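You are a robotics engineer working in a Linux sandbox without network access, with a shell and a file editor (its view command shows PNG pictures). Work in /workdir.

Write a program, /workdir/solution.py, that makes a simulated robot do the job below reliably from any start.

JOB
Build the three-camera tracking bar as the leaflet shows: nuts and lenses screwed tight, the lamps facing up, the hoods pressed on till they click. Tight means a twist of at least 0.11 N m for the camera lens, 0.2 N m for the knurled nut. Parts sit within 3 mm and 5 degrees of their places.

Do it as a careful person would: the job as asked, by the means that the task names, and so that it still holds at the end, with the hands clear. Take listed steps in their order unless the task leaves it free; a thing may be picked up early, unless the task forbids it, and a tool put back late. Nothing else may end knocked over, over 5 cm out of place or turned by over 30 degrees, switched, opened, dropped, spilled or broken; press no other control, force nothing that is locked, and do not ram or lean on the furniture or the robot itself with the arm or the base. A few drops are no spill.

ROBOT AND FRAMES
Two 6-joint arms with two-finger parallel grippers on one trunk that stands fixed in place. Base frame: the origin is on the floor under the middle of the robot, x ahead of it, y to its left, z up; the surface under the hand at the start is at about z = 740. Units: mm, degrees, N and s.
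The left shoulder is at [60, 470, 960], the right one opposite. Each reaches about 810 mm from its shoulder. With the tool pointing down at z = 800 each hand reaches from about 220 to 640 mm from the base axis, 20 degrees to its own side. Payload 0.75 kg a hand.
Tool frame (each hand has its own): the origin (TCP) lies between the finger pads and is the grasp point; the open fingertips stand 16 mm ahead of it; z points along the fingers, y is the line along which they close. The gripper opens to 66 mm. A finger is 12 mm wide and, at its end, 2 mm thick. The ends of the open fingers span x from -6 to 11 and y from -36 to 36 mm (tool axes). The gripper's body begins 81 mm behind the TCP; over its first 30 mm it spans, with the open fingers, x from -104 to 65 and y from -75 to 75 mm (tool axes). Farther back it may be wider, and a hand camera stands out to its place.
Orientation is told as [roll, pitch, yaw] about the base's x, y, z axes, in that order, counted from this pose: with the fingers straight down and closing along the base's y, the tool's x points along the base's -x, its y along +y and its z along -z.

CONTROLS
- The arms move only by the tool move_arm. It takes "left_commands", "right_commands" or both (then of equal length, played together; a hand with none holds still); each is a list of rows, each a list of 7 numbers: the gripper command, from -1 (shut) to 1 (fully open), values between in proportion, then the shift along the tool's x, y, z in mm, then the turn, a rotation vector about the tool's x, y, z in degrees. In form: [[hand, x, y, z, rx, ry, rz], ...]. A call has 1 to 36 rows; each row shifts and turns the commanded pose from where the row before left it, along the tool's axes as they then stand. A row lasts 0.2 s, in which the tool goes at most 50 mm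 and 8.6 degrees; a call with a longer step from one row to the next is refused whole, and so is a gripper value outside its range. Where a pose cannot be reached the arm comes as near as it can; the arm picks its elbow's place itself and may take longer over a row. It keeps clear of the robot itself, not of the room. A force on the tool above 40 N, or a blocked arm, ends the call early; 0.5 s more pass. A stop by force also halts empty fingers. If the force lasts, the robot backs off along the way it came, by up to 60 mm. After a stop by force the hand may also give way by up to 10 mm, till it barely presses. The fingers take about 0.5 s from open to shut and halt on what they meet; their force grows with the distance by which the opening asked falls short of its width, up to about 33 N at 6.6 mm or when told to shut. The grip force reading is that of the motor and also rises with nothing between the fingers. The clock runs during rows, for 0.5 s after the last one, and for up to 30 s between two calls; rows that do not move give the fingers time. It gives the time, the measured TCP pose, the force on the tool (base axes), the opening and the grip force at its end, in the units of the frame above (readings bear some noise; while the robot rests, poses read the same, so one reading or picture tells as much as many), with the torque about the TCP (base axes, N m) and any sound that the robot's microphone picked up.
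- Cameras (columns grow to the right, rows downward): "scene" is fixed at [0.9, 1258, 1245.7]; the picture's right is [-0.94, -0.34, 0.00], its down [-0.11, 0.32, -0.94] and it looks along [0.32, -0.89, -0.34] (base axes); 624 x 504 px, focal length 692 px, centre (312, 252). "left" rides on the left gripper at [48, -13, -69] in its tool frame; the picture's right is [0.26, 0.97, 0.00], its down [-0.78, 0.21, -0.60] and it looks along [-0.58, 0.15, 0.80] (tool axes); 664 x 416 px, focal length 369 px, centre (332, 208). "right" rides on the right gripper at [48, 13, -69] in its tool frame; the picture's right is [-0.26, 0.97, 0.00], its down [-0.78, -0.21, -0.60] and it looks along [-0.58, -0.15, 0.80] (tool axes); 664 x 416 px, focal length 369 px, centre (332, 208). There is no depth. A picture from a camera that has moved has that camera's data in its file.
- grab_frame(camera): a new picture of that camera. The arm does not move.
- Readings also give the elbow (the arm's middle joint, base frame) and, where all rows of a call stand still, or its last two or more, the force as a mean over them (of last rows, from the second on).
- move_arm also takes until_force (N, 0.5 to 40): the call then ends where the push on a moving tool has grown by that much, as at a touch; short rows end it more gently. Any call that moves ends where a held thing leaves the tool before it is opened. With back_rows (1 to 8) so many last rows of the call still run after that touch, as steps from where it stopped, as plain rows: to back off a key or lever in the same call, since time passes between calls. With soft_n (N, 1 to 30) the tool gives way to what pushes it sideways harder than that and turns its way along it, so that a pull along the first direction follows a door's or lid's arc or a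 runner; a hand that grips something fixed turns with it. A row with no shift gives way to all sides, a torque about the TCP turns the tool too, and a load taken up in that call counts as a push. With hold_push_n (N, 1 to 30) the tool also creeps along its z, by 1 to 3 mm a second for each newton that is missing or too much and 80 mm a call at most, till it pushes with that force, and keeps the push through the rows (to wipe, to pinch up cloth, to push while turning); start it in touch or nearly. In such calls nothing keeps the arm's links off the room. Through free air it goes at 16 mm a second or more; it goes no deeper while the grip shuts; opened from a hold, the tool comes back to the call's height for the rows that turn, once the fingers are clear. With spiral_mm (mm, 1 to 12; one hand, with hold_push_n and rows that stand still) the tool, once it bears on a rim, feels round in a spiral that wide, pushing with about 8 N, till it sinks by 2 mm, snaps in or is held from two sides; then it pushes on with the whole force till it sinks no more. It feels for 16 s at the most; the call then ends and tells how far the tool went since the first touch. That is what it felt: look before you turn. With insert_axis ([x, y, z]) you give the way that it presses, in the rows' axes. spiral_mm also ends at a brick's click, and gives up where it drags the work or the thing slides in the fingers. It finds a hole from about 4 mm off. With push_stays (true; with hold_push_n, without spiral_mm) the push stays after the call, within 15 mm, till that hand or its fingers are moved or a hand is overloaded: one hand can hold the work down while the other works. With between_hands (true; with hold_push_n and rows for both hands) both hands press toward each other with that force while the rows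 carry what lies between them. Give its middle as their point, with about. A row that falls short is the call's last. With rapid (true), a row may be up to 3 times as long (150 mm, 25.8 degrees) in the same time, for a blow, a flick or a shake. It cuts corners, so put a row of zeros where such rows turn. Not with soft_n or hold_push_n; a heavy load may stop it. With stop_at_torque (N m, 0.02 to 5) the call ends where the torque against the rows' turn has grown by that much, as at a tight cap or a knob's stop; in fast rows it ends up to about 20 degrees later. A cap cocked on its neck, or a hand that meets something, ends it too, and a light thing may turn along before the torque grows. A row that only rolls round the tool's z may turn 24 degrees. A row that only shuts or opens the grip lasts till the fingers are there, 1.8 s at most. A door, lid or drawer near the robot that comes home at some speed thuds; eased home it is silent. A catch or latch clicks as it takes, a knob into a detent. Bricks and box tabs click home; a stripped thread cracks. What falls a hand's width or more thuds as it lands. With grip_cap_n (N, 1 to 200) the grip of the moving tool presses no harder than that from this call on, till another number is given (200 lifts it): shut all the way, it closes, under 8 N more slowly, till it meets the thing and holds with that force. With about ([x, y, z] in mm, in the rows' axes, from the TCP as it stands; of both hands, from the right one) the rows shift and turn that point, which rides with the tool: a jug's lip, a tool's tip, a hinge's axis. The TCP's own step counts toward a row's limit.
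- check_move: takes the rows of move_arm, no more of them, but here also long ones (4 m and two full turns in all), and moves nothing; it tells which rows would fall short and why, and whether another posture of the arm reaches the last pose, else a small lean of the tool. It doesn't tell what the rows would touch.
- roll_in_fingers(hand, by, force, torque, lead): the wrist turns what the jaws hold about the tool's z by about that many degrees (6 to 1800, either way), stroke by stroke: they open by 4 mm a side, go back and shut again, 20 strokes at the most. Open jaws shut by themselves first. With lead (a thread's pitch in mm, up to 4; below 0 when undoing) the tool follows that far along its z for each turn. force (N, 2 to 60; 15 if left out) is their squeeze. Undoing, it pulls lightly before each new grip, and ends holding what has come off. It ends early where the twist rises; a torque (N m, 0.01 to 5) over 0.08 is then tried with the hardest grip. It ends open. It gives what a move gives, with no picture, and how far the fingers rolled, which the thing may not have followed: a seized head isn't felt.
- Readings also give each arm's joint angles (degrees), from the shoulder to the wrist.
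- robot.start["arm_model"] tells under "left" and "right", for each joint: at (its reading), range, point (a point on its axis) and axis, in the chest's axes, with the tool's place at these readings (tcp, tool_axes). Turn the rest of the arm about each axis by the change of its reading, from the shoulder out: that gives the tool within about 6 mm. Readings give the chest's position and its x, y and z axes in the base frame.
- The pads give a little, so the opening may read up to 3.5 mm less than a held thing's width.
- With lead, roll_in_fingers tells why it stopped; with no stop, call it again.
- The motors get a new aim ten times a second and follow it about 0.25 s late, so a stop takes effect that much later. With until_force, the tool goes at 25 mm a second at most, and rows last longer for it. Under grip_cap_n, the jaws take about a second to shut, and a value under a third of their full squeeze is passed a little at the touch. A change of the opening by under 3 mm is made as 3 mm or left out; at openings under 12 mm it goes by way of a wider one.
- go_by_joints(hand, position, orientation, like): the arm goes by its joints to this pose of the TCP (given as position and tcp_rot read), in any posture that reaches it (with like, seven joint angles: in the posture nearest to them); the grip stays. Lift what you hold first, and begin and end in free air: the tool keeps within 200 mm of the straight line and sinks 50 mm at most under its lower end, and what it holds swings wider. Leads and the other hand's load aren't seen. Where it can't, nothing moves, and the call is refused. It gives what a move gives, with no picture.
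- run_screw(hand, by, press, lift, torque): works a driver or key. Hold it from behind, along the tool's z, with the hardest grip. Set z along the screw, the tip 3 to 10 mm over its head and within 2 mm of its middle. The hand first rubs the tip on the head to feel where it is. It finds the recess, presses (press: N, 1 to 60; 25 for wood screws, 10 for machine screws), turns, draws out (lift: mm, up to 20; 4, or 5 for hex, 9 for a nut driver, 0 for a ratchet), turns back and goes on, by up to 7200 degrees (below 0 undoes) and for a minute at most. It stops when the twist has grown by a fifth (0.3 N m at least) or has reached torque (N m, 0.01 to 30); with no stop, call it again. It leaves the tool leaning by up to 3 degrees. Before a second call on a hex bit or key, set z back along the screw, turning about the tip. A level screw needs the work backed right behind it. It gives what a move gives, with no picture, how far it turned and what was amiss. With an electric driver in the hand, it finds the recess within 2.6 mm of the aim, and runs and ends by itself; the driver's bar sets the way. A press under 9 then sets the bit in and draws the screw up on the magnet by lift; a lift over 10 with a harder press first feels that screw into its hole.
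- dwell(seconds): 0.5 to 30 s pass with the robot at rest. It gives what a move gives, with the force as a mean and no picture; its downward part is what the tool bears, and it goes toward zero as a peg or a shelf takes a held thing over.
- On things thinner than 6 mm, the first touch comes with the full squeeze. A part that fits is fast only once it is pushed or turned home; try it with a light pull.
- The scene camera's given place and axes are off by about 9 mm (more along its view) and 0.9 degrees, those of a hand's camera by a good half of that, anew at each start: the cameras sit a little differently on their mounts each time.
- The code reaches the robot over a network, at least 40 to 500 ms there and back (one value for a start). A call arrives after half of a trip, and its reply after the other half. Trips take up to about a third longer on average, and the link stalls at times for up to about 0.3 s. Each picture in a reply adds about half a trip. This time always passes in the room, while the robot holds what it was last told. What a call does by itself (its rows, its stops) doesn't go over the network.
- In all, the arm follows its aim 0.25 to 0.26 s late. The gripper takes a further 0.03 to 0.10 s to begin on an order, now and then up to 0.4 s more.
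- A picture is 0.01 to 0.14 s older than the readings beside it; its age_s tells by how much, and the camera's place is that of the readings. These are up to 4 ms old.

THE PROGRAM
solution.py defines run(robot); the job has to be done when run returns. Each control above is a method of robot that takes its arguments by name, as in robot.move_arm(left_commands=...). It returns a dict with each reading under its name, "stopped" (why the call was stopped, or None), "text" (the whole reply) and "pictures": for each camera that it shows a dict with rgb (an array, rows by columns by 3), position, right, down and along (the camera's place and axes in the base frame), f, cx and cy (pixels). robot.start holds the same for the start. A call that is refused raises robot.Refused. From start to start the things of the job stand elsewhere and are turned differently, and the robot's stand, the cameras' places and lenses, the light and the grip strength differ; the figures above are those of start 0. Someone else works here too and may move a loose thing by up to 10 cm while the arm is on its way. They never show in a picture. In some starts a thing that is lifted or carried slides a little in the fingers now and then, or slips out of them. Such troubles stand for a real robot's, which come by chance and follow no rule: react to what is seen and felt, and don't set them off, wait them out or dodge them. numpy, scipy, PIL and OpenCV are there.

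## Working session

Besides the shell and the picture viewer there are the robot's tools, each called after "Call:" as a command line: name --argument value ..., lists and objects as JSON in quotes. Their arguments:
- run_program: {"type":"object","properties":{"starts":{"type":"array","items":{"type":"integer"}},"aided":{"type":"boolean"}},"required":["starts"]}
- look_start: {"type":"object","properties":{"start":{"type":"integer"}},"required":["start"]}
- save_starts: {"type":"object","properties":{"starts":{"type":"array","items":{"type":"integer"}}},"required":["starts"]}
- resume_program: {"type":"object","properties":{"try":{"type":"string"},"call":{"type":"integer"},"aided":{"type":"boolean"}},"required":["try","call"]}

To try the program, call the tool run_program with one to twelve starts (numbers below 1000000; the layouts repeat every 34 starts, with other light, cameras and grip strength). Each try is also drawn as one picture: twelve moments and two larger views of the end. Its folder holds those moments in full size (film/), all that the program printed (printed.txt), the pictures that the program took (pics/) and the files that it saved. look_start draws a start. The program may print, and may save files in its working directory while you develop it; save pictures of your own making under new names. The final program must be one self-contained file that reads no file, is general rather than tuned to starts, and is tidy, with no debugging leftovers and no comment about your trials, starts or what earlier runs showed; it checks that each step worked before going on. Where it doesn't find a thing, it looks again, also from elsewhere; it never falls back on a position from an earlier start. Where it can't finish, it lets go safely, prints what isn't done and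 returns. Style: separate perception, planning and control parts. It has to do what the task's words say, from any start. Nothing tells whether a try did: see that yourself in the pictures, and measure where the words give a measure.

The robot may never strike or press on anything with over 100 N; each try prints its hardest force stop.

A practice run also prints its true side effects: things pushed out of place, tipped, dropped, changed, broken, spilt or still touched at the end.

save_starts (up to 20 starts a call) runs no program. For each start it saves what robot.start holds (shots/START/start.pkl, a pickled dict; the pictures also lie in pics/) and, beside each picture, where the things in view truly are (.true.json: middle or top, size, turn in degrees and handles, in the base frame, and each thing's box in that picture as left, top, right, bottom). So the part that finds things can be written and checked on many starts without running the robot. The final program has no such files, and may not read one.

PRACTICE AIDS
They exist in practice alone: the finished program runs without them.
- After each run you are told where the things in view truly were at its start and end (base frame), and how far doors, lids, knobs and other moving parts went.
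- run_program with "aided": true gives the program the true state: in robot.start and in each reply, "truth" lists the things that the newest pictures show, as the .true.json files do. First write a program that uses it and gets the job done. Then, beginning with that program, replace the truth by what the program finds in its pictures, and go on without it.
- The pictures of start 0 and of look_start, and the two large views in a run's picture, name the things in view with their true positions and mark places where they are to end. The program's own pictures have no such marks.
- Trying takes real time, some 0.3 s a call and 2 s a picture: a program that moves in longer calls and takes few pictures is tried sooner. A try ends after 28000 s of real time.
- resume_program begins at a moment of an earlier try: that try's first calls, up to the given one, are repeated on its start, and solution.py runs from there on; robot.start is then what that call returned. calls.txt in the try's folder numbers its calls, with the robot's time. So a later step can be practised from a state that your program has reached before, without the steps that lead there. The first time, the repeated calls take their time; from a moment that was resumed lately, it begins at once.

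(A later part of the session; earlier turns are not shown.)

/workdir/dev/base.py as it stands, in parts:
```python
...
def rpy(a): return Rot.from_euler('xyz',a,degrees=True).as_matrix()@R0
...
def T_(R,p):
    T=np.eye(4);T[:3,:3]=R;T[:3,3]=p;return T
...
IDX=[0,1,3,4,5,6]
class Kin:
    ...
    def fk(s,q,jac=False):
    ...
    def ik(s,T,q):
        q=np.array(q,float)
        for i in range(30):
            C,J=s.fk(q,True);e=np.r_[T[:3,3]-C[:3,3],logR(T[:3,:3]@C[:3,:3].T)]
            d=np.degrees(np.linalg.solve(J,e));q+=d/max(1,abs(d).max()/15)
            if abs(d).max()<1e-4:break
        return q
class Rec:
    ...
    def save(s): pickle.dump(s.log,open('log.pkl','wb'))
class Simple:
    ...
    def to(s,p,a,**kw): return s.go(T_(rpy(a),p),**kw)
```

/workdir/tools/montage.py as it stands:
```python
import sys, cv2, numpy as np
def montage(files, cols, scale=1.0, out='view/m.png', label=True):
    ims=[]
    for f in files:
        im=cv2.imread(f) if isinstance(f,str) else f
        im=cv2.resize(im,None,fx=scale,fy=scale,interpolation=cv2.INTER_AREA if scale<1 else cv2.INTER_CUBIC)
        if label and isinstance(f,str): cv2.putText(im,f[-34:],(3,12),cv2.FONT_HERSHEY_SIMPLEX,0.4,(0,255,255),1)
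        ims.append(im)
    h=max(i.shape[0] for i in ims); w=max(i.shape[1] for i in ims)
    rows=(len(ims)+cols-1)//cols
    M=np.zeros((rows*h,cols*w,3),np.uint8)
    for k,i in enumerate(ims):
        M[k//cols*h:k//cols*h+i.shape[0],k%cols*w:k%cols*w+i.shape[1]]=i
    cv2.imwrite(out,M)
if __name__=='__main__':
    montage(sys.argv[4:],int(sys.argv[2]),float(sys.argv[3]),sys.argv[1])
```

```bash
cd /workdir; cat > dev/an1.py <<'E'
import sys; sys.path.insert(0,'/workdir/dev')
from base import *
np.set_printoptions(precision=2,suppress=True,linewidth=200)
log=pickle.load(open(sys.argv[1]+'/log.pkl','rb'))
K=Kin(log[0][2]['arm_model']['left'])
i=0
for n,k,r in log[1:]:
    if n=='note':
        q=np.array(last['left_joint angles'])[IDX]
        T=T_(rpy(last['left_tcp_rot']),last['left_position'])
        qm=K.ik(T,q);qc=K.ik(r[2],q)
        _,J=K.fk(qm,True);J[:3]/=1000
        tau=J.T@np.r_[last['left_ft_force'],last['left_moment']]
        if i<88:print(i,'cmd',qc,'err',qm-qc,'tau',tau, 'fkerr',abs(q-qm).max().round(2))
        i+=1
    else: last=r
E
python3 dev/an1.py runs/004_start0
```

```text
0 cmd [43.36 34.24 78.25  0.04 67.54 43.31] err [-0.18 -0.46  0.49 -0.01  0.39 -0.17] tau [ 0.23  0.6   3.   -0.04  2.11 -0.14] fkerr 0.08
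1 cmd [43.61 34.24 78.25  0.04 67.54 43.31] err [-0.14 -0.39  0.38 -0.15 -0.14 -0.03] tau [-0.15  0.6   2.13 -0.01  1.43 -0.01] fkerr 0.07
2 cmd [43.86 34.24 78.25  0.04 67.54 43.31] err [-0.38 -0.18  0.28 -0.16  0.18 -0.02] tau [-0.06  1.47  3.74 -0.1   2.29 -0.09] fkerr 0.04
3 cmd [44.11 34.24 78.25  0.04 67.54 43.31] err [-0.5  -0.12  0.09  0.07  0.1   0.02] tau [-0.66  0.4   0.95 -0.25  0.61  0.07] fkerr 0.07
4 cmd [44.36 34.24 78.25  0.04 67.54 43.31] err [-0.43 -0.11  0.11  0.   -0.    0.07] tau [-0.51  0.58  1.61 -0.17  0.94 -0.03] fkerr 0.08
5 cmd [44.86 34.24 78.25  0.04 67.54 43.31] err [-0.45 -0.04  0.02 -0.15  0.02  0.11] tau [ 0.09  0.3   1.05 -0.05  0.65 -0.04] fkerr 0.06
6 cmd [44.61 34.24 78.25  0.04 67.54 43.31] err [-0.17 -0.01 -0.04 -0.09  0.4   0.01] tau [-0.13  0.5   2.24  0.05  1.47  0.13] fkerr 0.09
7 cmd [44.36 34.24 78.25  0.04 67.54 43.31] err [ 0.1  -0.04 -0.01 -0.01  0.33  0.  ] tau [0.35 0.63 2.24 0.09 1.5  0.04] fkerr 0.05
8 cmd [44.11 34.24 78.25  0.04 67.54 43.31] err [ 0.22 -0.04 -0.03 -0.08  0.14  0.  ] tau [ 0.18  0.28  0.66  0.05  0.45 -0.09] fkerr 0.06
9 cmd [43.86 34.24 78.25  0.04 67.54 43.31] err [ 0.28 -0.05 -0.04 -0.15  0.08  0.04] tau [ 0.04 -0.21 -0.21  0.08 -0.01 -0.  ] fkerr 0.04
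10 cmd [43.61 34.24 78.25  0.04 67.54 43.31] err [ 0.13 -0.06  0.03 -0.16  0.31  0.04] tau [0.25 0.92 2.75 0.15 1.7  0.04] fkerr 0.07
11 cmd [43.36 34.24 78.25  0.04 67.54 43.31] err [ 0.21 -0.07  0.   -0.16  0.35  0.07] tau [0.33 0.44 2.18 0.12 1.53 0.06] fkerr 0.11
12 cmd [42.86 34.24 78.25  0.04 67.54 43.31] err [ 0.01 -0.06 -0.02 -0.01  0.22 -0.19] tau [ 0.12 -0.1   1.08  0.03  0.93  0.08] fkerr 0.07
13 cmd [43.11 34.24 78.25  0.04 67.54 43.31] err [-0.25 -0.05 -0.04 -0.01  0.23 -0.2 ] tau [-0.21  0.59  1.22 -0.09  0.77  0.01] fkerr 0.11
14 cmd [43.36 34.24 78.25  0.04 67.54 43.31] err [-0.49 -0.03 -0.06 -0.01  0.24 -0.19] tau [-0.51  0.21  1.15 -0.31  0.84 -0.09] fkerr 0.08
15 cmd [43.36 34.49 78.25  0.04 67.54 43.31] err [-0.41 -0.22 -0.17 -0.    0.15 -0.21] tau [-0.46 -0.45  0.84 -0.16  0.82  0.  ] fkerr 0.09
16 cmd [43.36 34.74 78.25  0.04 67.54 43.31] err [-0.34 -0.32 -0.03 -0.   -0.15 -0.14] tau [-0.22 -0.43  0.83 -0.09  0.78 -0.06] fkerr 0.11
17 cmd [43.36 34.99 78.25  0.04 67.54 43.31] err [-0.24 -0.44 -0.12  0.   -0.19 -0.04] tau [ 0.28 -1.53 -0.76  0.14  0.13 -0.04] fkerr 0.05
18 cmd [43.36 35.24 78.25  0.04 67.54 43.31] err [-0.21 -0.09 -0.19 -0.11  0.34  0.03] tau [ 0.05 -0.33  0.77 -0.03  0.8  -0.04] fkerr 0.15
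19 cmd [43.36 35.74 78.25  0.04 67.54 43.31] err [-0.22 -0.4  -0.1  -0.18 -0.01  0.04] tau [ 0.01 -0.63  0.7  -0.    0.83 -0.04] fkerr 0.05
20 cmd [43.36 35.49 78.25  0.04 67.54 43.31] err [-0.21 -0.12 -0.14 -0.19  0.27  0.06] tau [-0.17  0.66  2.1  -0.02  1.28 -0.05] fkerr 0.11
21 cmd [43.36 35.24 78.25  0.04 67.54 43.31] err [-0.21  0.12 -0.11 -0.04  0.27  0.  ] tau [ 0.09  0.12  0.86 -0.03  0.64  0.  ] fkerr 0.05
22 cmd [43.36 34.99 78.25  0.04 67.54 43.31] err [-0.2   0.37 -0.11 -0.04  0.4   0.11] tau [ 0.23  0.88  1.14 -0.02  0.43 -0.06] fkerr 0.11
23 cmd [43.36 34.74 78.25  0.04 67.54 43.31] err [-0.21  0.61 -0.12 -0.04  0.28  0.1 ] tau [ 0.14  0.46  0.47 -0.02  0.19 -0.05] fkerr 0.11
24 cmd [43.36 34.49 78.25  0.04 67.54 43.31] err [-0.23  0.86 -0.14  0.04  0.37  0.05] tau [-0.    1.21  0.14 -0.01 -0.46 -0.  ] fkerr 0.07
25 cmd [43.36 34.24 78.25  0.04 67.54 43.31] err [-0.19  1.   -0.12 -0.1  -0.1   0.04] tau [-0.41  0.17 -2.64 -0.12 -2.05 -0.01] fkerr 0.06
26 cmd [43.36 33.74 78.25  0.04 67.54 43.31] err [-0.23  1.3  -0.09 -0.04  0.55 -0.02] tau [-0.57  2.25  0.87 -0.18 -0.35 -0.04] fkerr 0.07
27 cmd [43.36 33.99 78.25  0.04 67.54 43.31] err [-0.2   1.04 -0.18 -0.11  0.45  0.03] tau [-0.31  1.28 -0.47 -0.16 -0.89 -0.07] fkerr 0.07
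28 cmd [43.36 34.24 78.25  0.04 67.54 43.31] err [-0.19  0.79 -0.15 -0.1  -0.01  0.05] tau [ 0.1   0.36 -0.9   0.05 -0.79 -0.03] fkerr 0.06
29 cmd [43.36 34.24 78.65  0.04 67.54 43.31] err [-0.19  0.77 -0.44 -0.17 -0.17  0.07] tau [-0.17 -0.83 -2.93 -0.06 -1.84 -0.06] fkerr 0.08
30 cmd [43.36 34.24 79.05  0.04 67.54 43.31] err [-0.18  0.74 -0.69 -0.18  0.14  0.09] tau [-0.35 -0.92 -2.74 -0.16 -1.64 -0.  ] fkerr 0.05
31 cmd [43.36 34.24 79.45  0.04 67.54 43.31] err [-0.17  0.73 -0.65 -0.2   0.13  0.1 ] tau [-0.2  -0.42 -2.73 -0.08 -1.93 -0.03] fkerr 0.06
32 cmd [43.36 34.24 79.85  0.04 67.54 43.31] err [-0.18  0.72 -0.73 -0.21  0.1   0.08] tau [-0.25 -0.95 -2.76 -0.13 -1.76 -0.06] fkerr 0.07
33 cmd [43.36 34.24 80.65  0.04 67.54 43.31] err [-0.12  0.73 -0.12 -0.24 -0.18  0.14] tau [-0.07  0.39 -1.99 -0.11 -1.72 -0.07] fkerr 0.1
34 cmd [43.36 34.24 80.25  0.04 67.54 43.31] err [-0.19  0.7   0.3  -0.18  0.18  0.03] tau [-0.11  2.15  1.71 -0.08  0.36 -0.06] fkerr 0.06
35 cmd [43.36 34.24 79.85  0.04 67.54 43.31] err [-0.19  0.63  0.47 -0.01  0.2   0.08] tau [0.1  1.82 2.05 0.   0.74 0.04] fkerr 0.16
36 cmd [43.36 34.24 79.45  0.04 67.54 43.31] err [-0.18  0.67  0.58 -0.08  0.09  0.03] tau [ 0.04  2.11  2.2   0.05  0.77 -0.03] fkerr 0.07
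37 cmd [43.36 34.24 79.05  0.04 67.54 43.31] err [-0.19  0.63  0.58 -0.14  0.04  0.04] tau [ 0.34  2.09  2.33  0.18  0.9  -0.03] fkerr 0.13
38 cmd [43.36 34.24 78.65  0.04 67.54 43.31] err [-0.15  0.63  0.55 -0.28  0.04  0.05] tau [-0.32  1.65  1.18 -0.14  0.25 -0.07] fkerr 0.1
39 cmd [43.36 34.24 78.25  0.04 67.54 43.31] err [-0.17  0.66  0.08 -0.03  0.38  0.04] tau [-0.15  0.81  1.99 -0.15  1.17 -0.05] fkerr 0.1
40 cmd [43.36 34.24 77.45  0.04 67.54 43.31] err [-0.15  0.72  0.16 -0.17  0.34  0.12] tau [-0.17  0.75  1.16 -0.08  0.62 -0.09] fkerr 0.09
41 cmd [43.36 34.24 77.85  0.04 67.54 43.31] err [-0.15  0.66 -0.2  -0.24  0.15  0.14] tau [-0.77  1.21  0.86 -0.3   0.1  -0.12] fkerr 0.05
42 cmd [43.36 34.24 78.25  0.04 67.54 43.31] err [-0.14  0.69 -0.65 -0.08  0.17  0.09] tau [ 0.27 -0.71 -1.83  0.02 -1.07 -0.  ] fkerr 0.11
43 cmd [43.36 34.24 78.25  0.64 67.54 43.31] err [-0.14  0.6  -0.41 -0.53 -0.12  0.13] tau [-0.13 -0.31 -1.95 -0.13 -1.3  -0.04] fkerr 0.08
44 cmd [43.36 34.24 78.25  1.24 67.54 43.31] err [-0.14  0.59 -0.37 -0.52  0.01  0.1 ] tau [-0.09 -0.73 -2.48 -0.02 -1.64  0.05] fkerr 0.08
45 cmd [43.36 34.24 78.25  1.84 67.54 43.31] err [-0.11  0.65 -0.45 -0.44  0.39  0.18] tau [-0.47  0.13 -0.1  -0.2  -0.17  0.06] fkerr 0.08
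46 cmd [43.36 34.24 78.25  2.44 67.54 43.31] err [-0.11  0.62 -0.44 -0.64  0.06  0.13] tau [ 0.17 -0.31 -1.47 -0.   -0.99 -0.05] fkerr 0.11
47 cmd [43.36 34.24 78.25  3.64 67.54 43.31] err [-0.12  0.64 -0.47 -0.32  0.23  0.17] tau [-0.17  1.04  0.84 -0.15  0.16 -0.05] fkerr 0.06
48 cmd [43.36 34.24 78.25  3.04 67.54 43.31] err [-0.12  0.63 -0.44  0.21  0.15  0.09] tau [-0.35 -0.29 -1.63  0.03 -1.1   0.1 ] fkerr 0.07
49 cmd [43.36 34.24 78.25  2.44 67.54 43.31] err [-0.07  0.56 -0.37 -0.19  0.21  0.1 ] tau [ 0.08  0.5   0.04  0.05 -0.23 -0.  ] fkerr 0.11
50 cmd [43.36 34.24 78.25  1.84 67.54 43.31] err [-0.08  0.62 -0.42 -0.35  0.18  0.08] tau [-0.43 -0.07 -0.89 -0.08 -0.64  0.01] fkerr 0.08
51 cmd [43.36 34.24 78.25  1.24 67.54 43.31] err [-0.11  0.55 -0.36  0.01  0.4   0.03] tau [-0.23  0.49  0.45 -0.08  0.07 -0.06] fkerr 0.09
52 cmd [43.36 34.24 78.25  0.64 67.54 43.31] err [-0.09  0.62 -0.46  0.    0.14  0.08] tau [-0.2  -0.17 -1.72  0.06 -1.19  0.07] fkerr 0.08
53 cmd [43.36 34.24 78.25  0.04 67.54 43.31] err [-0.09  0.57 -0.38  0.21  0.45  0.03] tau [0.02 0.46 1.09 0.13 0.59 0.14] fkerr 0.07
54 cmd [43.36 34.24 78.25 -1.16 67.54 43.31] err [-0.09  0.52 -0.29  0.11  0.31 -0.07] tau [-0.4  -0.13 -0.87 -0.09 -0.62 -0.  ] fkerr 0.15
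55 cmd [43.36 34.24 78.25 -0.56 67.54 43.31] err [-0.08  0.55 -0.22 -0.25 -0.15 -0.05] tau [-0.02 -0.58 -2.83 -0.09 -1.87  0.02] fkerr 0.11
56 cmd [43.36 34.24 78.25  0.04 67.54 43.31] err [-0.07  0.54 -0.22 -0.32  0.24  0.05] tau [ 0.25  0.08 -0.06 -0.08 -0.14 -0.14] fkerr 0.09
57 cmd [43.36 34.24 78.25  0.04 68.14 43.31] err [-0.07  0.55 -0.23 -0.19  0.21 -0.  ] tau [ 0.47  0.57  0.42  0.15  0.03 -0.02] fkerr 0.05
58 cmd [43.36 34.24 78.25  0.04 68.74 43.31] err [-0.09  0.56 -0.22 -0.21  0.15 -0.02] tau [-0.4   0.41  0.18 -0.17 -0.09 -0.02] fkerr 0.07
59 cmd [43.36 34.24 78.25  0.04 69.34 43.31] err [-0.06  0.51 -0.17 -0.15  0.06 -0.02] tau [-0.43  0.86  0.48 -0.18 -0.06 -0.02] fkerr 0.07
60 cmd [43.36 34.24 78.25  0.04 69.94 43.31] err [-0.08  0.52 -0.2  -0.16  0.03 -0.05] tau [-0.08  0.2   0.25 -0.11  0.06 -0.03] fkerr 0.05
61 cmd [43.36 34.24 78.25  0.04 71.14 43.31] err [-0.08  0.53 -0.23 -0.27 -0.23 -0.05] tau [-0.29  0.02 -0.78 -0.13 -0.7  -0.08] fkerr 0.04
62 cmd [43.36 34.24 78.25  0.04 70.54 43.31] err [-0.1   0.49 -0.17 -0.26 -0.08 -0.05] tau [-0.42 -0.32 -1.24 -0.24 -0.78 -0.03] fkerr 0.14
63 cmd [43.36 34.24 78.25  0.04 69.94 43.31] err [-0.08  0.57 -0.31 -0.24  0.02 -0.03] tau [-0.09 -0.35 -1.46 -0.11 -0.94 -0.07] fkerr 0.07
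64 cmd [43.36 34.24 78.25  0.04 69.34 43.31] err [-0.04  0.54 -0.25 -0.3   0.1   0.05] tau [-0.2  -0.15 -1.73 -0.12 -1.22 -0.05] fkerr 0.06
65 cmd [43.36 34.24 78.25  0.04 68.74 43.31] err [-0.08  0.56 -0.29 -0.21  0.37 -0.01] tau [ 0.31  0.26  0.41  0.06  0.25 -0.01] fkerr 0.05
66 cmd [43.36 34.24 78.25  0.04 68.14 43.31] err [-0.09  0.56 -0.33 -0.2   0.58 -0.03] tau [0.04 0.39 0.59 0.01 0.36 0.01] fkerr 0.12
67 cmd [43.36 34.24 78.25  0.04 67.54 43.31] err [-0.05  0.48 -0.17 -0.25  0.32  0.04] tau [0.26 0.66 1.31 0.06 0.8  0.  ] fkerr 0.08
68 cmd [43.36 34.24 78.25  0.04 66.34 43.31] err [-0.08  0.54 -0.29 -0.29  0.51 -0.06] tau [-0.07  0.35  0.81 -0.02  0.52 -0.04] fkerr 0.06
69 cmd [43.36 34.24 78.25  0.04 66.94 43.31] err [-0.03  0.53 -0.28 -0.22  0.13  0.05] tau [ 0.35  0.84  1.23  0.15  0.54 -0.01] fkerr 0.09
70 cmd [43.36 34.24 78.25  0.04 67.54 43.31] err [-0.07  0.54 -0.32 -0.16  0.06 -0.01] tau [ 0.19  0.23 -0.3   0.02 -0.37 -0.03] fkerr 0.1
71 cmd [43.36 34.24 78.25  0.04 67.54 43.91] err [-0.07  0.52 -0.3  -0.01  0.06 -0.47] tau [ 0.07 -0.65 -1.48 -0.12 -0.79 -0.14] fkerr 0.05
72 cmd [43.36 34.24 78.25  0.04 67.54 44.51] err [-0.07  0.49 -0.21 -0.08 -0.35 -0.24] tau [-0.46 -0.19 -1.95 -0.18 -1.35 -0.1 ] fkerr 0.11
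73 cmd [43.36 34.24 78.25  0.04 67.54 45.11] err [-0.09  0.47 -0.16 -0.08  0.04 -0.56] tau [-0.03  0.13 -0.05 -0.08 -0.15 -0.11] fkerr 0.09
74 cmd [43.36 34.24 78.25  0.04 67.54 45.71] err [-0.09  0.49 -0.22 -0.23 -0.2  -0.3 ] tau [-0.04 -0.66 -2.15  0.01 -1.3  -0.06] fkerr 0.04
75 cmd [43.36 34.24 78.25  0.04 67.54 46.91] err [-0.05  0.48 -0.22 -0.07 -0.05 -0.32] tau [ 0.28 -0.34 -1.45 -0.05 -0.93 -0.1 ] fkerr 0.09
76 cmd [43.36 34.24 78.25  0.04 67.54 46.31] err [-0.06  0.43 -0.08 -0.06  0.29  0.26] tau [-0.02  1.07  1.81  0.05  0.93  0.05] fkerr 0.17
77 cmd [43.36 34.24 78.25  0.04 67.54 45.71] err [-0.04  0.49 -0.22 -0.22 -0.06  0.35] tau [ 0.13 -0.85 -2.35  0.21 -1.41  0.12] fkerr 0.08
78 cmd [43.36 34.24 78.25  0.04 67.54 45.11] err [-0.03  0.42 -0.09 -0.07 -0.26  0.2 ] tau [-0.29 -0.29 -1.27 -0.09 -0.81  0.07] fkerr 0.12
79 cmd [43.36 34.24 78.25  0.04 67.54 44.51] err [-0.09  0.5  -0.21  0.    0.56  0.51] tau [-0.41  1.44  2.54 -0.01  1.31  0.13] fkerr 0.06
80 cmd [43.36 34.24 78.25  0.04 67.54 43.91] err [-0.03  0.43 -0.09 -0.16 -0.06  0.43] tau [ 0.16  0.   -0.8   0.1  -0.56  0.1 ] fkerr 0.15
81 cmd [43.36 34.24 78.25  0.04 67.54 43.31] err [-0.03  0.48 -0.21 -0.23 -0.06  0.56] tau [-0.05 -0.04 -0.53  0.18 -0.34  0.15] fkerr 0.08
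82 cmd [43.36 34.24 78.25  0.04 67.54 42.11] err [-0.05  0.43 -0.13 -0.01 -0.16  0.25] tau [-0.68 -0.26 -0.99 -0.26 -0.63  0.06] fkerr 0.04
83 cmd [43.36 34.24 78.25  0.04 67.54 42.71] err [-0.05  0.43 -0.13 -0.01 -0.16 -0.35] tau [ 0.06 -0.65 -1.2  -0.03 -0.62  0.02] fkerr 0.04
84 cmd [43.36 34.24 78.25  0.04 67.54 43.31] err [-0.06  0.47 -0.22 -0.1   0.24 -0.32] tau [-0.15  0.24  1.06 -0.15  0.65 -0.08] fkerr 0.08
85 cmd [43.36 34.24 78.25  0.04 67.54 43.31] err [-0.07  0.45 -0.25 -0.02  0.22 -0.36] tau [-0.08  0.71  1.08 -0.15  0.48 -0.07] fkerr 0.06
86 cmd [43.36 34.24 78.25  0.04 67.54 43.31] err [-0.01  0.44 -0.27 -0.09  0.18 -0.17] tau [ 0.08  0.4   0.15 -0.08 -0.03 -0.11] fkerr 0.13
87 cmd [ 22.48   4.93 125.37   0.02  49.74  22.43] err [-0.01  0.65 -0.95  0.39  0.5  -0.26] tau [ 0.03  0.28 -1.94  0.05 -1.29  0.07] fkerr 0.09
```

```bash
cd /workdir; sed -i 's/if i<88:print(i,.cmd.,qc,.err.,qm-qc,.tau.,tau, .fkerr.,abs(q-qm).max().round(2))/if i in range(84,132) or i>170:print(i,qc[:3],qm-qc,last["left_ft_force"])/' dev/an1.py; python3 dev/an1.py runs/004_start0
```

```text
84 [43.36 34.24 78.25] [-0.06  0.47 -0.22 -0.1   0.24 -0.32] [-2.4, 2.9, 0.1]
85 [43.36 34.24 78.25] [-0.07  0.45 -0.25 -0.02  0.22 -0.36] [-1.8, 2.1, -1.0]
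86 [43.36 34.24 78.25] [-0.01  0.44 -0.27 -0.09  0.18 -0.17] [0.3, -0.2, -0.8]
87 [ 22.48   4.93 125.37] [-0.01  0.65 -0.95  0.39  0.5  -0.26] [6.1, -2.9, -2.8]
88 [ 22.73   4.93 125.37] [-0.3   0.48 -0.63  0.51  0.32 -0.38] [5.5, -3.6, -2.5]
89 [ 22.98   4.93 125.37] [-0.48  0.39 -0.39  0.46  0.07 -0.38] [7.3, -2.0, -1.6]
90 [ 23.23   4.93 125.37] [-0.35  0.36 -0.31  0.46  0.03 -0.3 ] [5.0, -1.6, -2.0]
91 [ 23.48   4.93 125.37] [-0.44  0.34 -0.24  0.49 -0.25 -0.35] [6.7, -1.5, -1.3]
92 [ 23.98   4.93 125.37] [-0.12  0.33 -0.2   0.17 -0.07  0.07] [4.7, -1.4, -2.8]
93 [ 23.73   4.93 125.37] [ 0.14  0.33 -0.2   0.19 -0.3  -0.04] [4.1, -1.5, -1.7]
94 [ 23.48   4.93 125.37] [ 0.4   0.29 -0.15  0.14 -0.4   0.01] [5.3, -3.5, -1.5]
95 [ 23.23   4.93 125.37] [ 0.13  0.32 -0.16  0.61 -0.35 -0.42] [4.1, -1.9, -2.0]
96 [ 22.98   4.93 125.37] [ 0.24  0.31 -0.12  0.24 -0.26 -0.22] [3.4, -1.6, -4.1]
97 [ 22.73   4.93 125.37] [ 0.45  0.3  -0.13  0.24 -0.24 -0.16] [4.1, -2.5, -0.4]
98 [ 22.48   4.93 125.37] [ 0.32  0.27 -0.1   0.32 -0.38 -0.28] [6.0, -3.5, -1.7]
99 [ 21.98   4.93 125.37] [ 0.38  0.26 -0.03  0.29 -0.21 -0.21] [1.9, -0.7, -1.7]
100 [ 22.23   4.93 125.37] [ 0.14  0.28 -0.04  0.24 -0.32 -0.16] [4.4, -2.2, -1.5]
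101 [ 22.48   4.93 125.37] [-0.1   0.3  -0.04  0.27 -0.56 -0.17] [5.2, -1.6, -1.5]
102 [ 22.48   5.18 125.37] [-0.12 -0.03  0.03  0.24 -0.32 -0.18] [1.8, -0.2, 0.0]
103 [ 22.48   5.43 125.37] [-0.11 -0.3   0.05  0.24 -0.33 -0.17] [0.4, 1.3, 0.0]
104 [ 22.48   5.68 125.37] [-0.08 -0.57  0.1   0.19 -0.45 -0.1 ] [2.4, -1.1, 1.6]
105 [ 22.48   5.93 125.37] [-0.11 -0.33  0.06  0.3  -0.17 -0.21] [-2.4, 1.3, 2.1]
106 [ 22.48   6.43 125.37] [-0.04 -0.62 -0.01  0.2  -0.5  -0.07] [1.0, 0.7, 2.1]
107 [ 22.48   6.18 125.37] [-0.03 -0.08  0.06  0.24 -0.   -0.09] [-2.9, 1.2, -0.1]
108 [ 22.48   5.93 125.37] [-0.08  0.19 -0.01  0.31 -0.09 -0.18] [0.3, 0.2, -1.1]
109 [ 22.48   5.68 125.37] [-0.05  0.43  0.02  0.26 -0.19 -0.12] [0.4, -0.6, -1.8]
110 [ 22.48   5.43 125.37] [-0.08  0.64  0.    0.29  0.18 -0.17] [1.9, -1.2, -4.1]
111 [ 22.48   5.18 125.37] [-0.08  0.59  0.03  0.3  -0.31 -0.18] [3.8, -1.9, -3.4]
112 [ 22.48   4.93 125.37] [-0.05  0.7  -0.01  0.23 -0.01 -0.1 ] [4.0, -1.6, -4.0]
113 [ 22.48   4.43 125.37] [-0.02  0.55  0.04  0.26 -0.38 -0.1 ] [4.2, -0.8, -2.6]
114 [ 22.48   4.68 125.37] [-0.06  0.32 -0.    0.31 -0.28 -0.16] [2.6, -0.5, -1.4]
115 [ 22.48   4.93 125.37] [-0.03  0.07  0.06  0.24 -0.2  -0.09] [-1.6, 0.9, -0.6]
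116 [ 22.48   4.93 125.77] [-0.1   0.09 -0.32  0.36 -0.28 -0.24] [3.5, -1.2, 0.8]
117 [ 22.48   4.93 126.17] [-0.05  0.01 -0.14  0.3  -0.66 -0.14] [5.8, -1.4, -0.4]
118 [ 22.48   4.93 126.57] [-0.06  0.02 -0.5   0.35 -0.08 -0.19] [2.2, -0.4, -0.4]
119 [ 22.48   4.93 126.97] [-0.03  0.03 -0.32  0.36 -0.66 -0.16] [3.7, -1.4, 1.0]
120 [ 22.48   4.93 127.77] [-0.    0.03 -0.57  0.52 -0.4  -0.25] [1.6, -1.7, 1.2]
121 [ 22.48   4.93 127.37] [-0.05  0.03 -0.14  0.37 -0.17 -0.3 ] [-1.6, 0.3, -0.1]
122 [ 22.48   4.93 126.97] [-0.03  0.01  0.23  0.39 -0.34 -0.29] [-2.1, 0.7, -0.3]
123 [ 22.48   4.93 126.57] [-0.02  0.    0.59  0.39 -0.29 -0.28] [-4.4, 1.3, -2.4]
124 [ 22.48   4.93 126.17] [-0.03  0.05  0.74  0.43 -0.53 -0.41] [-2.7, 1.7, -1.7]
125 [ 22.48   4.93 125.77] [-0.06  0.05  0.6   0.45 -0.21 -0.46] [-4.4, 1.5, -1.8]
126 [ 22.48   4.93 125.37] [-0.06  0.05  0.84  0.49 -0.5  -0.49] [-1.8, 1.2, -1.7]
127 [ 22.48   4.93 124.57] [-0.08 -0.01  0.77  0.44 -0.2  -0.37] [-3.8, 1.6, -2.2]
128 [ 22.48   4.93 124.97] [-0.06  0.01  0.26  0.48 -0.56 -0.47] [2.1, -2.0, -0.6]
129 [ 22.48   4.93 125.37] [-0.06  0.04 -0.18  0.46 -0.33 -0.46] [4.1, -3.1, 0.0]
130 [ 22.48   4.93 125.37] [-0.03  0.03 -0.14 -0.14 -0.36 -0.13] [2.8, 0.2, -0.3]
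131 [ 22.48   4.93 125.37] [-0.09  0.06 -0.12  0.13 -0.36 -0.25] [1.9, -1.5, 0.2]
171 [ 22.48   4.93 125.37] [-0.06 -0.01  0.09  0.61 -0.27 -0.86] [2.1, -0.8, 0.0]
172 [ 22.48   4.93 125.37] [-0.09 -0.03  0.14  0.61 -0.3  -0.88] [1.9, -0.4, 0.6]
173 [ 22.48   4.93 125.37] [-0.11 -0.07  0.19  0.61 -0.31 -0.8 ] [-0.1, -0.1, -1.5]
```

```bash
cd /workdir
cat > solution.py <<'E'
import sys; sys.path.insert(0,'/workdir/dev')
from base import *
def run(robot):
    robot=Rec(robot)
    try:
        L=Simple(robot,'left');R=Simple(robot,'right')
        R.to([300,-250,1000],[0,0,0])
        def shot(A,p,a,**k):
            A.to(p,a,hold=3,**k);robot.grab_frame(camera=A.h)
        for p,a in [([404,374,830],[0,0,0]),([404,374,800],[0,0,-39]),([341,329,800],[0,0,0]),([515,410,800],[0,0,0]),([327,534,800],[0,0,0]),
                    ([424,257,830],[0,0,0]),([424,257,790],[0,0,0]),([424,180,840],[0,0,0]),([424,107,830],[0,0,0]),([424,200,850],[0,0,-70]),([440,150,900],[0,15,0]),
                    ([545,270,830],[0,0,0]),([520,190,830],[0,-10,0]),([500,150,900],[0,0,0])]:
            shot(L,p,a)
        for g in (0.5,0,-0.5,-1,1):
            shot(L,[400,450,950],[0,0,0],g=g)
        for p,a in [([421,-179,800],[0,0,0]),([385,-335,820],[0,0,0]),([327,-50,820],[0,0,30]),([299,31,800],[0,0,30]),([424,-43,830],[0,0,0]),([400,-43,900],[0,0,0])]:
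            shot(R,p,a)
    finally: robot.save()
E
```

```text
(no output)
```

Call:
run_program --starts '[0]' --aided true

```text
start 0: the program ran to its end; ended at 69 s after 51 calls; force stops 0; side effects: none; picture: runs/005_start0/film.png
truly, at the start (base frame, mm): tracker chassis middle [424.0, 107.0, 770.0], turned -91.0 degrees; tracker cover middle [542.0, 121.0, 758.0], turned 87.0 degrees; tracker camera middle [404.0, 374.0, 758.0], turned -39.0 degrees; lamp ring middle [590.0, -131.0, 745.0], turned 26.0 degrees; tracker camera middle [615.0, 406.0, 758.0], turned -26.0 degrees; lamp ring middle [282.0, -210.0, 745.0], turned 139.0 degrees; tracker camera middle [643.0, 161.0, 758.0], turned 141.0 degrees; lamp ring middle [421.0, -179.0, 745.0], turned -154.0 degrees; camera lens middle [515.0, 410.0, 754.0], turned -10.0 degrees; lens hood middle [327.0, -50.0, 758.0], turned 59.0 degrees; camera lens middle [327.0, 534.0, 754.0], turned 178.0 degrees; lens hood middle [522.0, -312.0, 758.0], turned 26.0 degrees; camera lens middle [324.0, 156.0, 754.0], turned -124.0 degrees; lens hood middle [385.0, -335.0, 758.0], turned -90.0 degrees; knurled nut middle [299.0, 31.0, 748.0], turned 46.0 degrees; knurled nut middle [341.0, 329.0, 748.0], turned -160.0 degrees
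truly, at the end (base frame, mm): tracker chassis middle [424.0, 106.0, 770.0], turned -91.0 degrees; tracker cover middle [542.0, 121.0, 758.0], turned 87.0 degrees; tracker camera middle [404.0, 374.0, 758.0], turned -39.0 degrees; lamp ring middle [590.0, -131.0, 745.0], turned 26.0 degrees; tracker camera middle [615.0, 406.0, 758.0], turned -26.0 degrees; lamp ring middle [282.0, -210.0, 745.0], turned 139.0 degrees; tracker camera middle [643.0, 161.0, 758.0], turned 141.0 degrees; lamp ring middle [421.0, -179.0, 745.0], turned -154.0 degrees; camera lens middle [515.0, 410.0, 754.0], turned -10.0 degrees; lens hood middle [327.0, -50.0, 758.0], turned 59.0 degrees; camera lens middle [327.0, 534.0, 754.0], turned 178.0 degrees; lens hood middle [522.0, -312.0, 758.0], turned 26.0 degrees; camera lens middle [324.0, 156.0, 754.0], turned -124.0 degrees; lens hood middle [385.0, -335.0, 758.0], turned -90.0 degrees; knurled nut middle [299.0, 31.0, 748.0], turned 46.0 degrees; knurled nut middle [341.0, 329.0, 748.0], turned -160.0 degrees
```

```bash
cd /workdir; d=$(ls -d runs/* | tail -1); f=($(ls $d/pics/*.png | grep -v 000_)); python3 tools/montage.py view/m.png 3 1 ${f[@]:0:14} ${f[@]:17:1};  python3 tools/montage.py view/m2.png 3 1 ${f[@]:19:6}
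```

```text
(no output)
```

View /workdir/view/m.png

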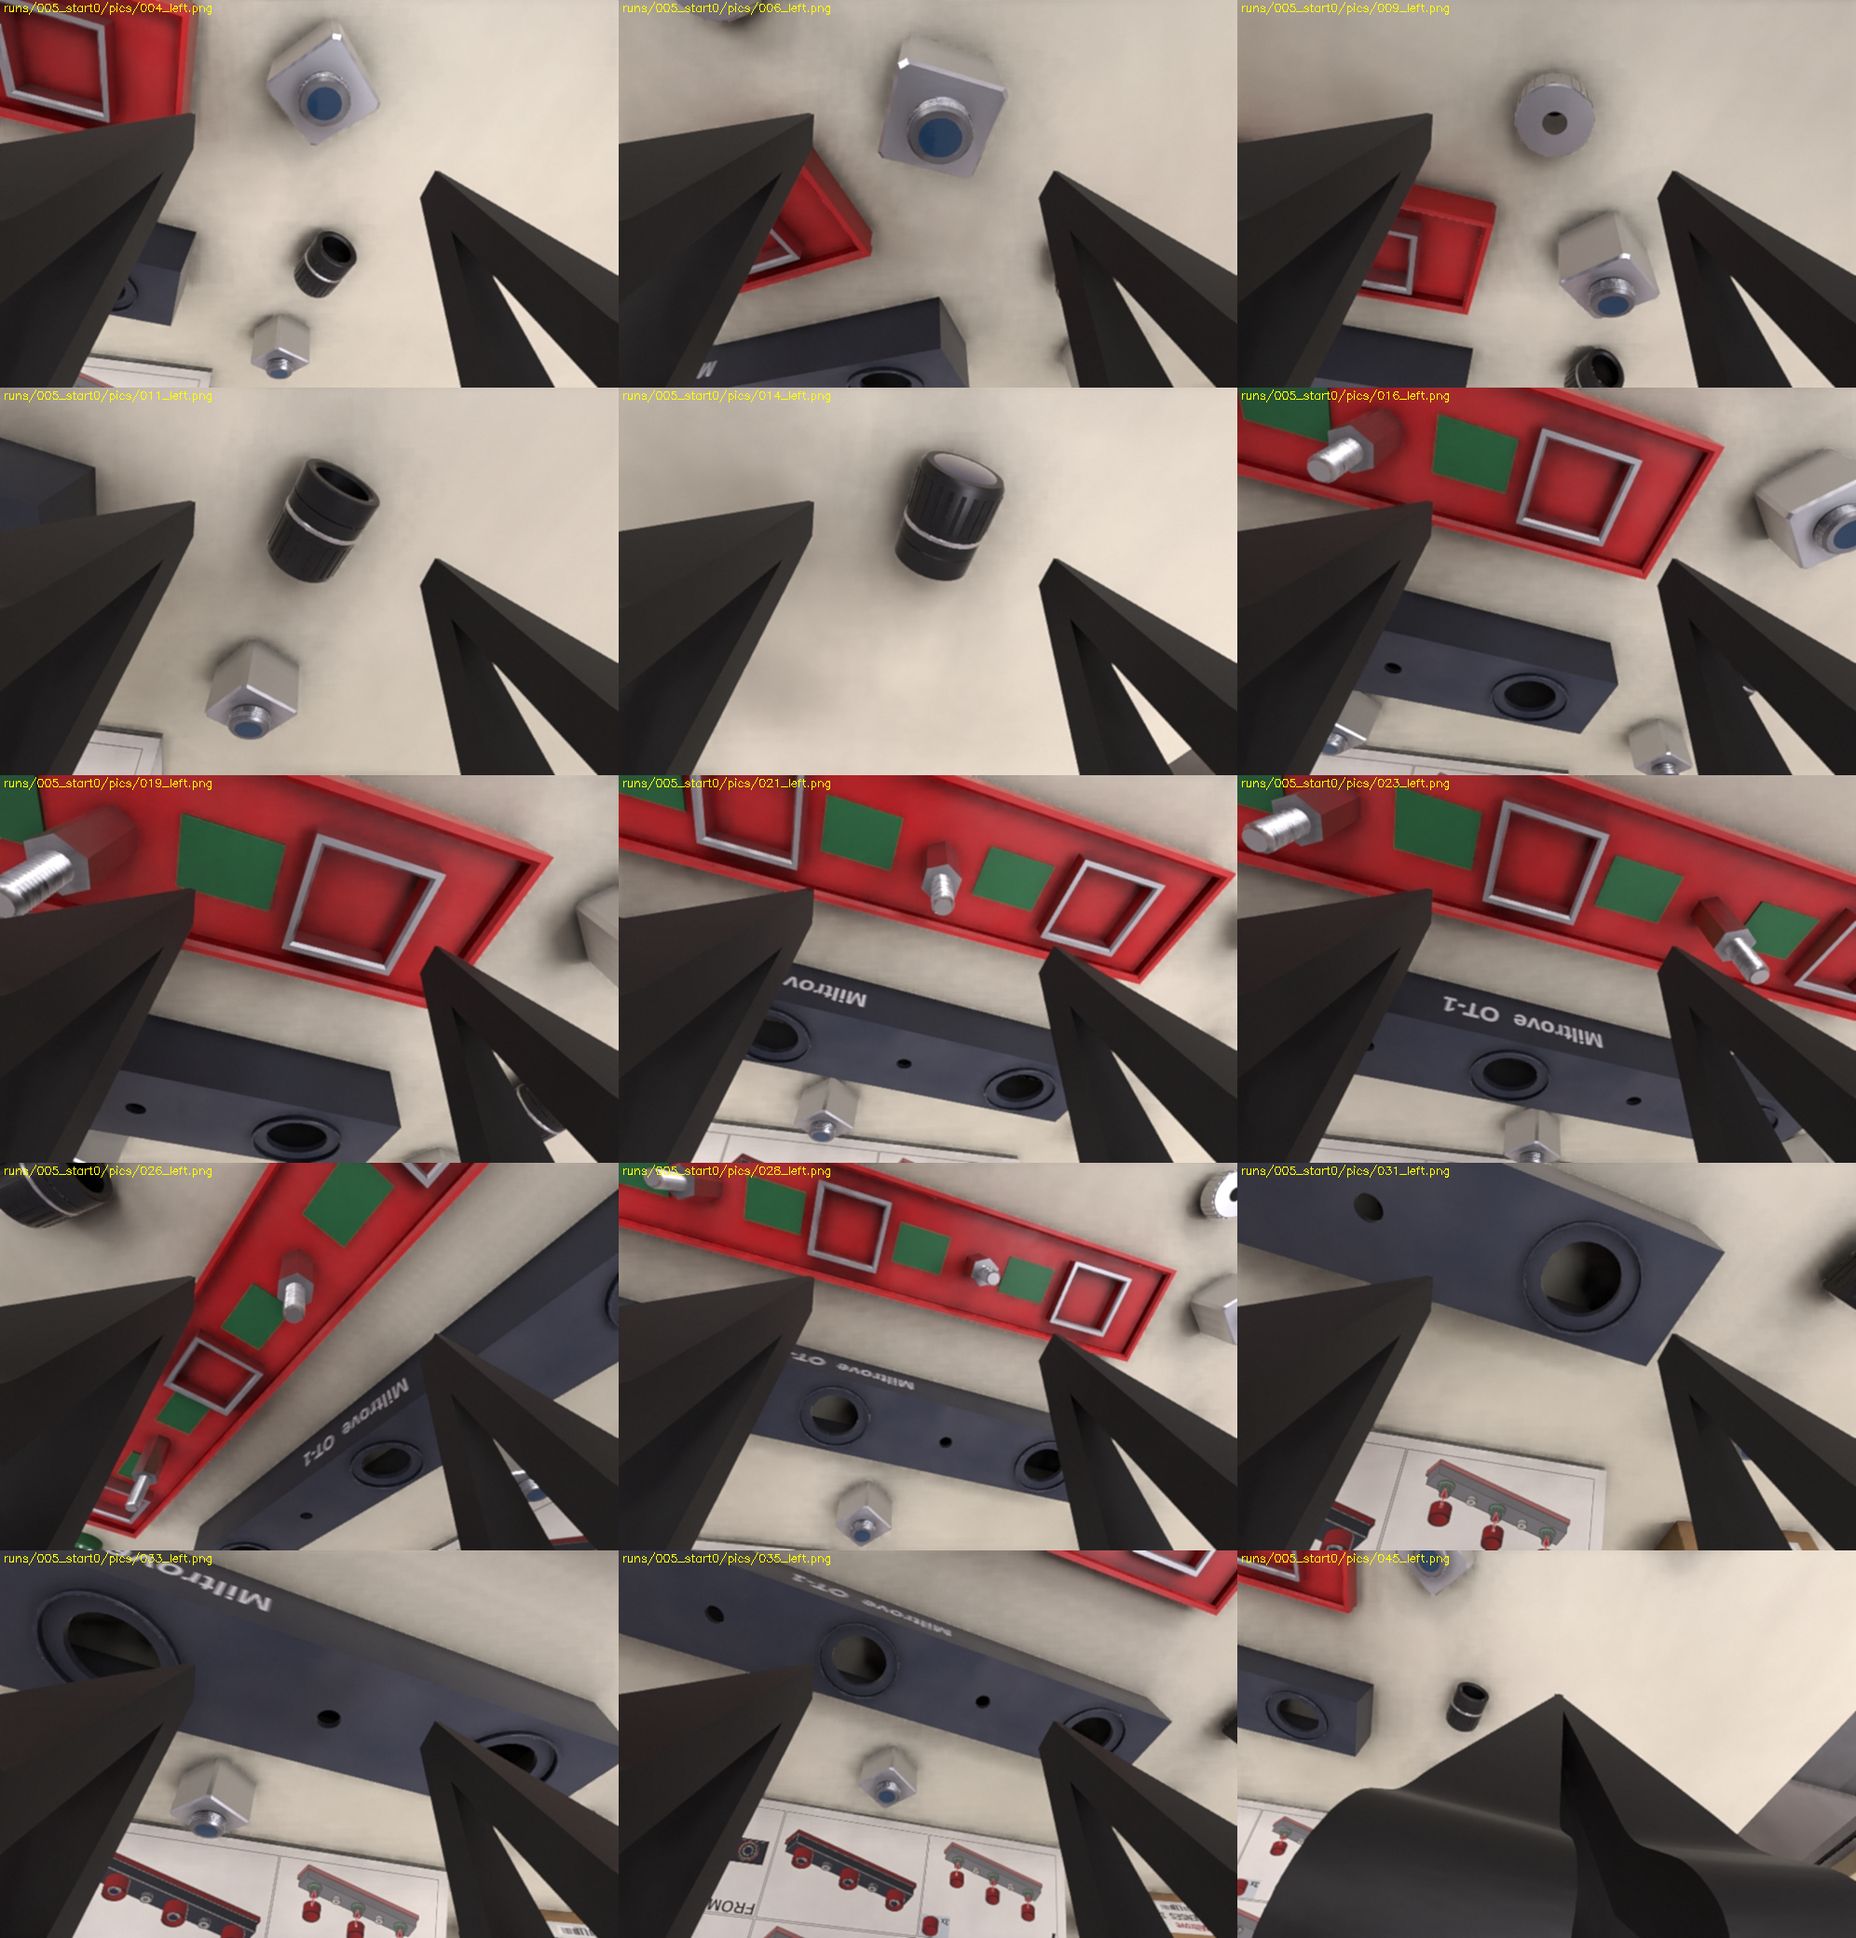

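View /workdir/view/m2.png

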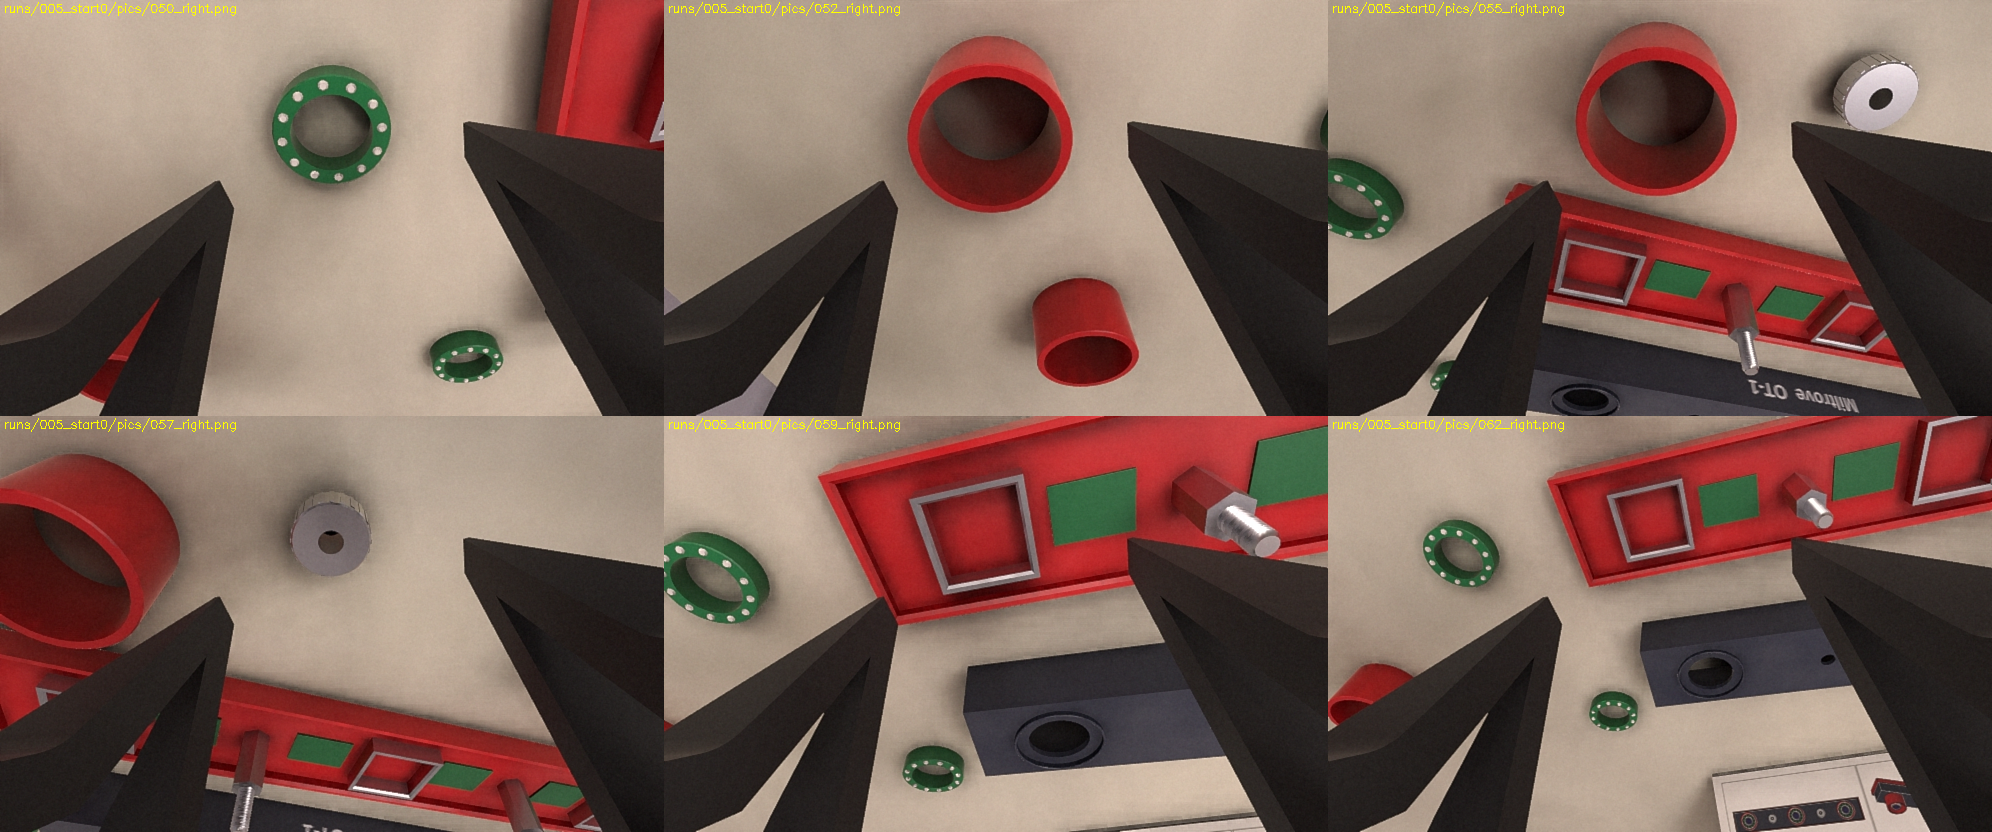

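```bash
cd /workdir; python3 - <<'E'
import cv2,sys
sys.path.insert(0,'tools')
from montage import montage
d='runs/005_start0/pics/'
def crop(n,x,y,w,h,s):
    im=cv2.imread(d+n+'.png')[y:y+h,x:x+w]
    im=(255*(im/255.)**0.75).astype('uint8')
    return cv2.resize(im,None,fx=s,fy=s,interpolation=cv2.INTER_CUBIC)
montage([crop('006_left',260,30,170,170,3.8),crop('011_left',260,55,170,170,3.8),crop('014_left',270,55,170,170,3.8),crop('019_left',290,50,200,170,3.3),crop('031_left',280,40,170,170,3.8),crop('059_right',490,10,170,170,3.8)],3,1,'view/m.png')
E
```

```text
(no output)
```

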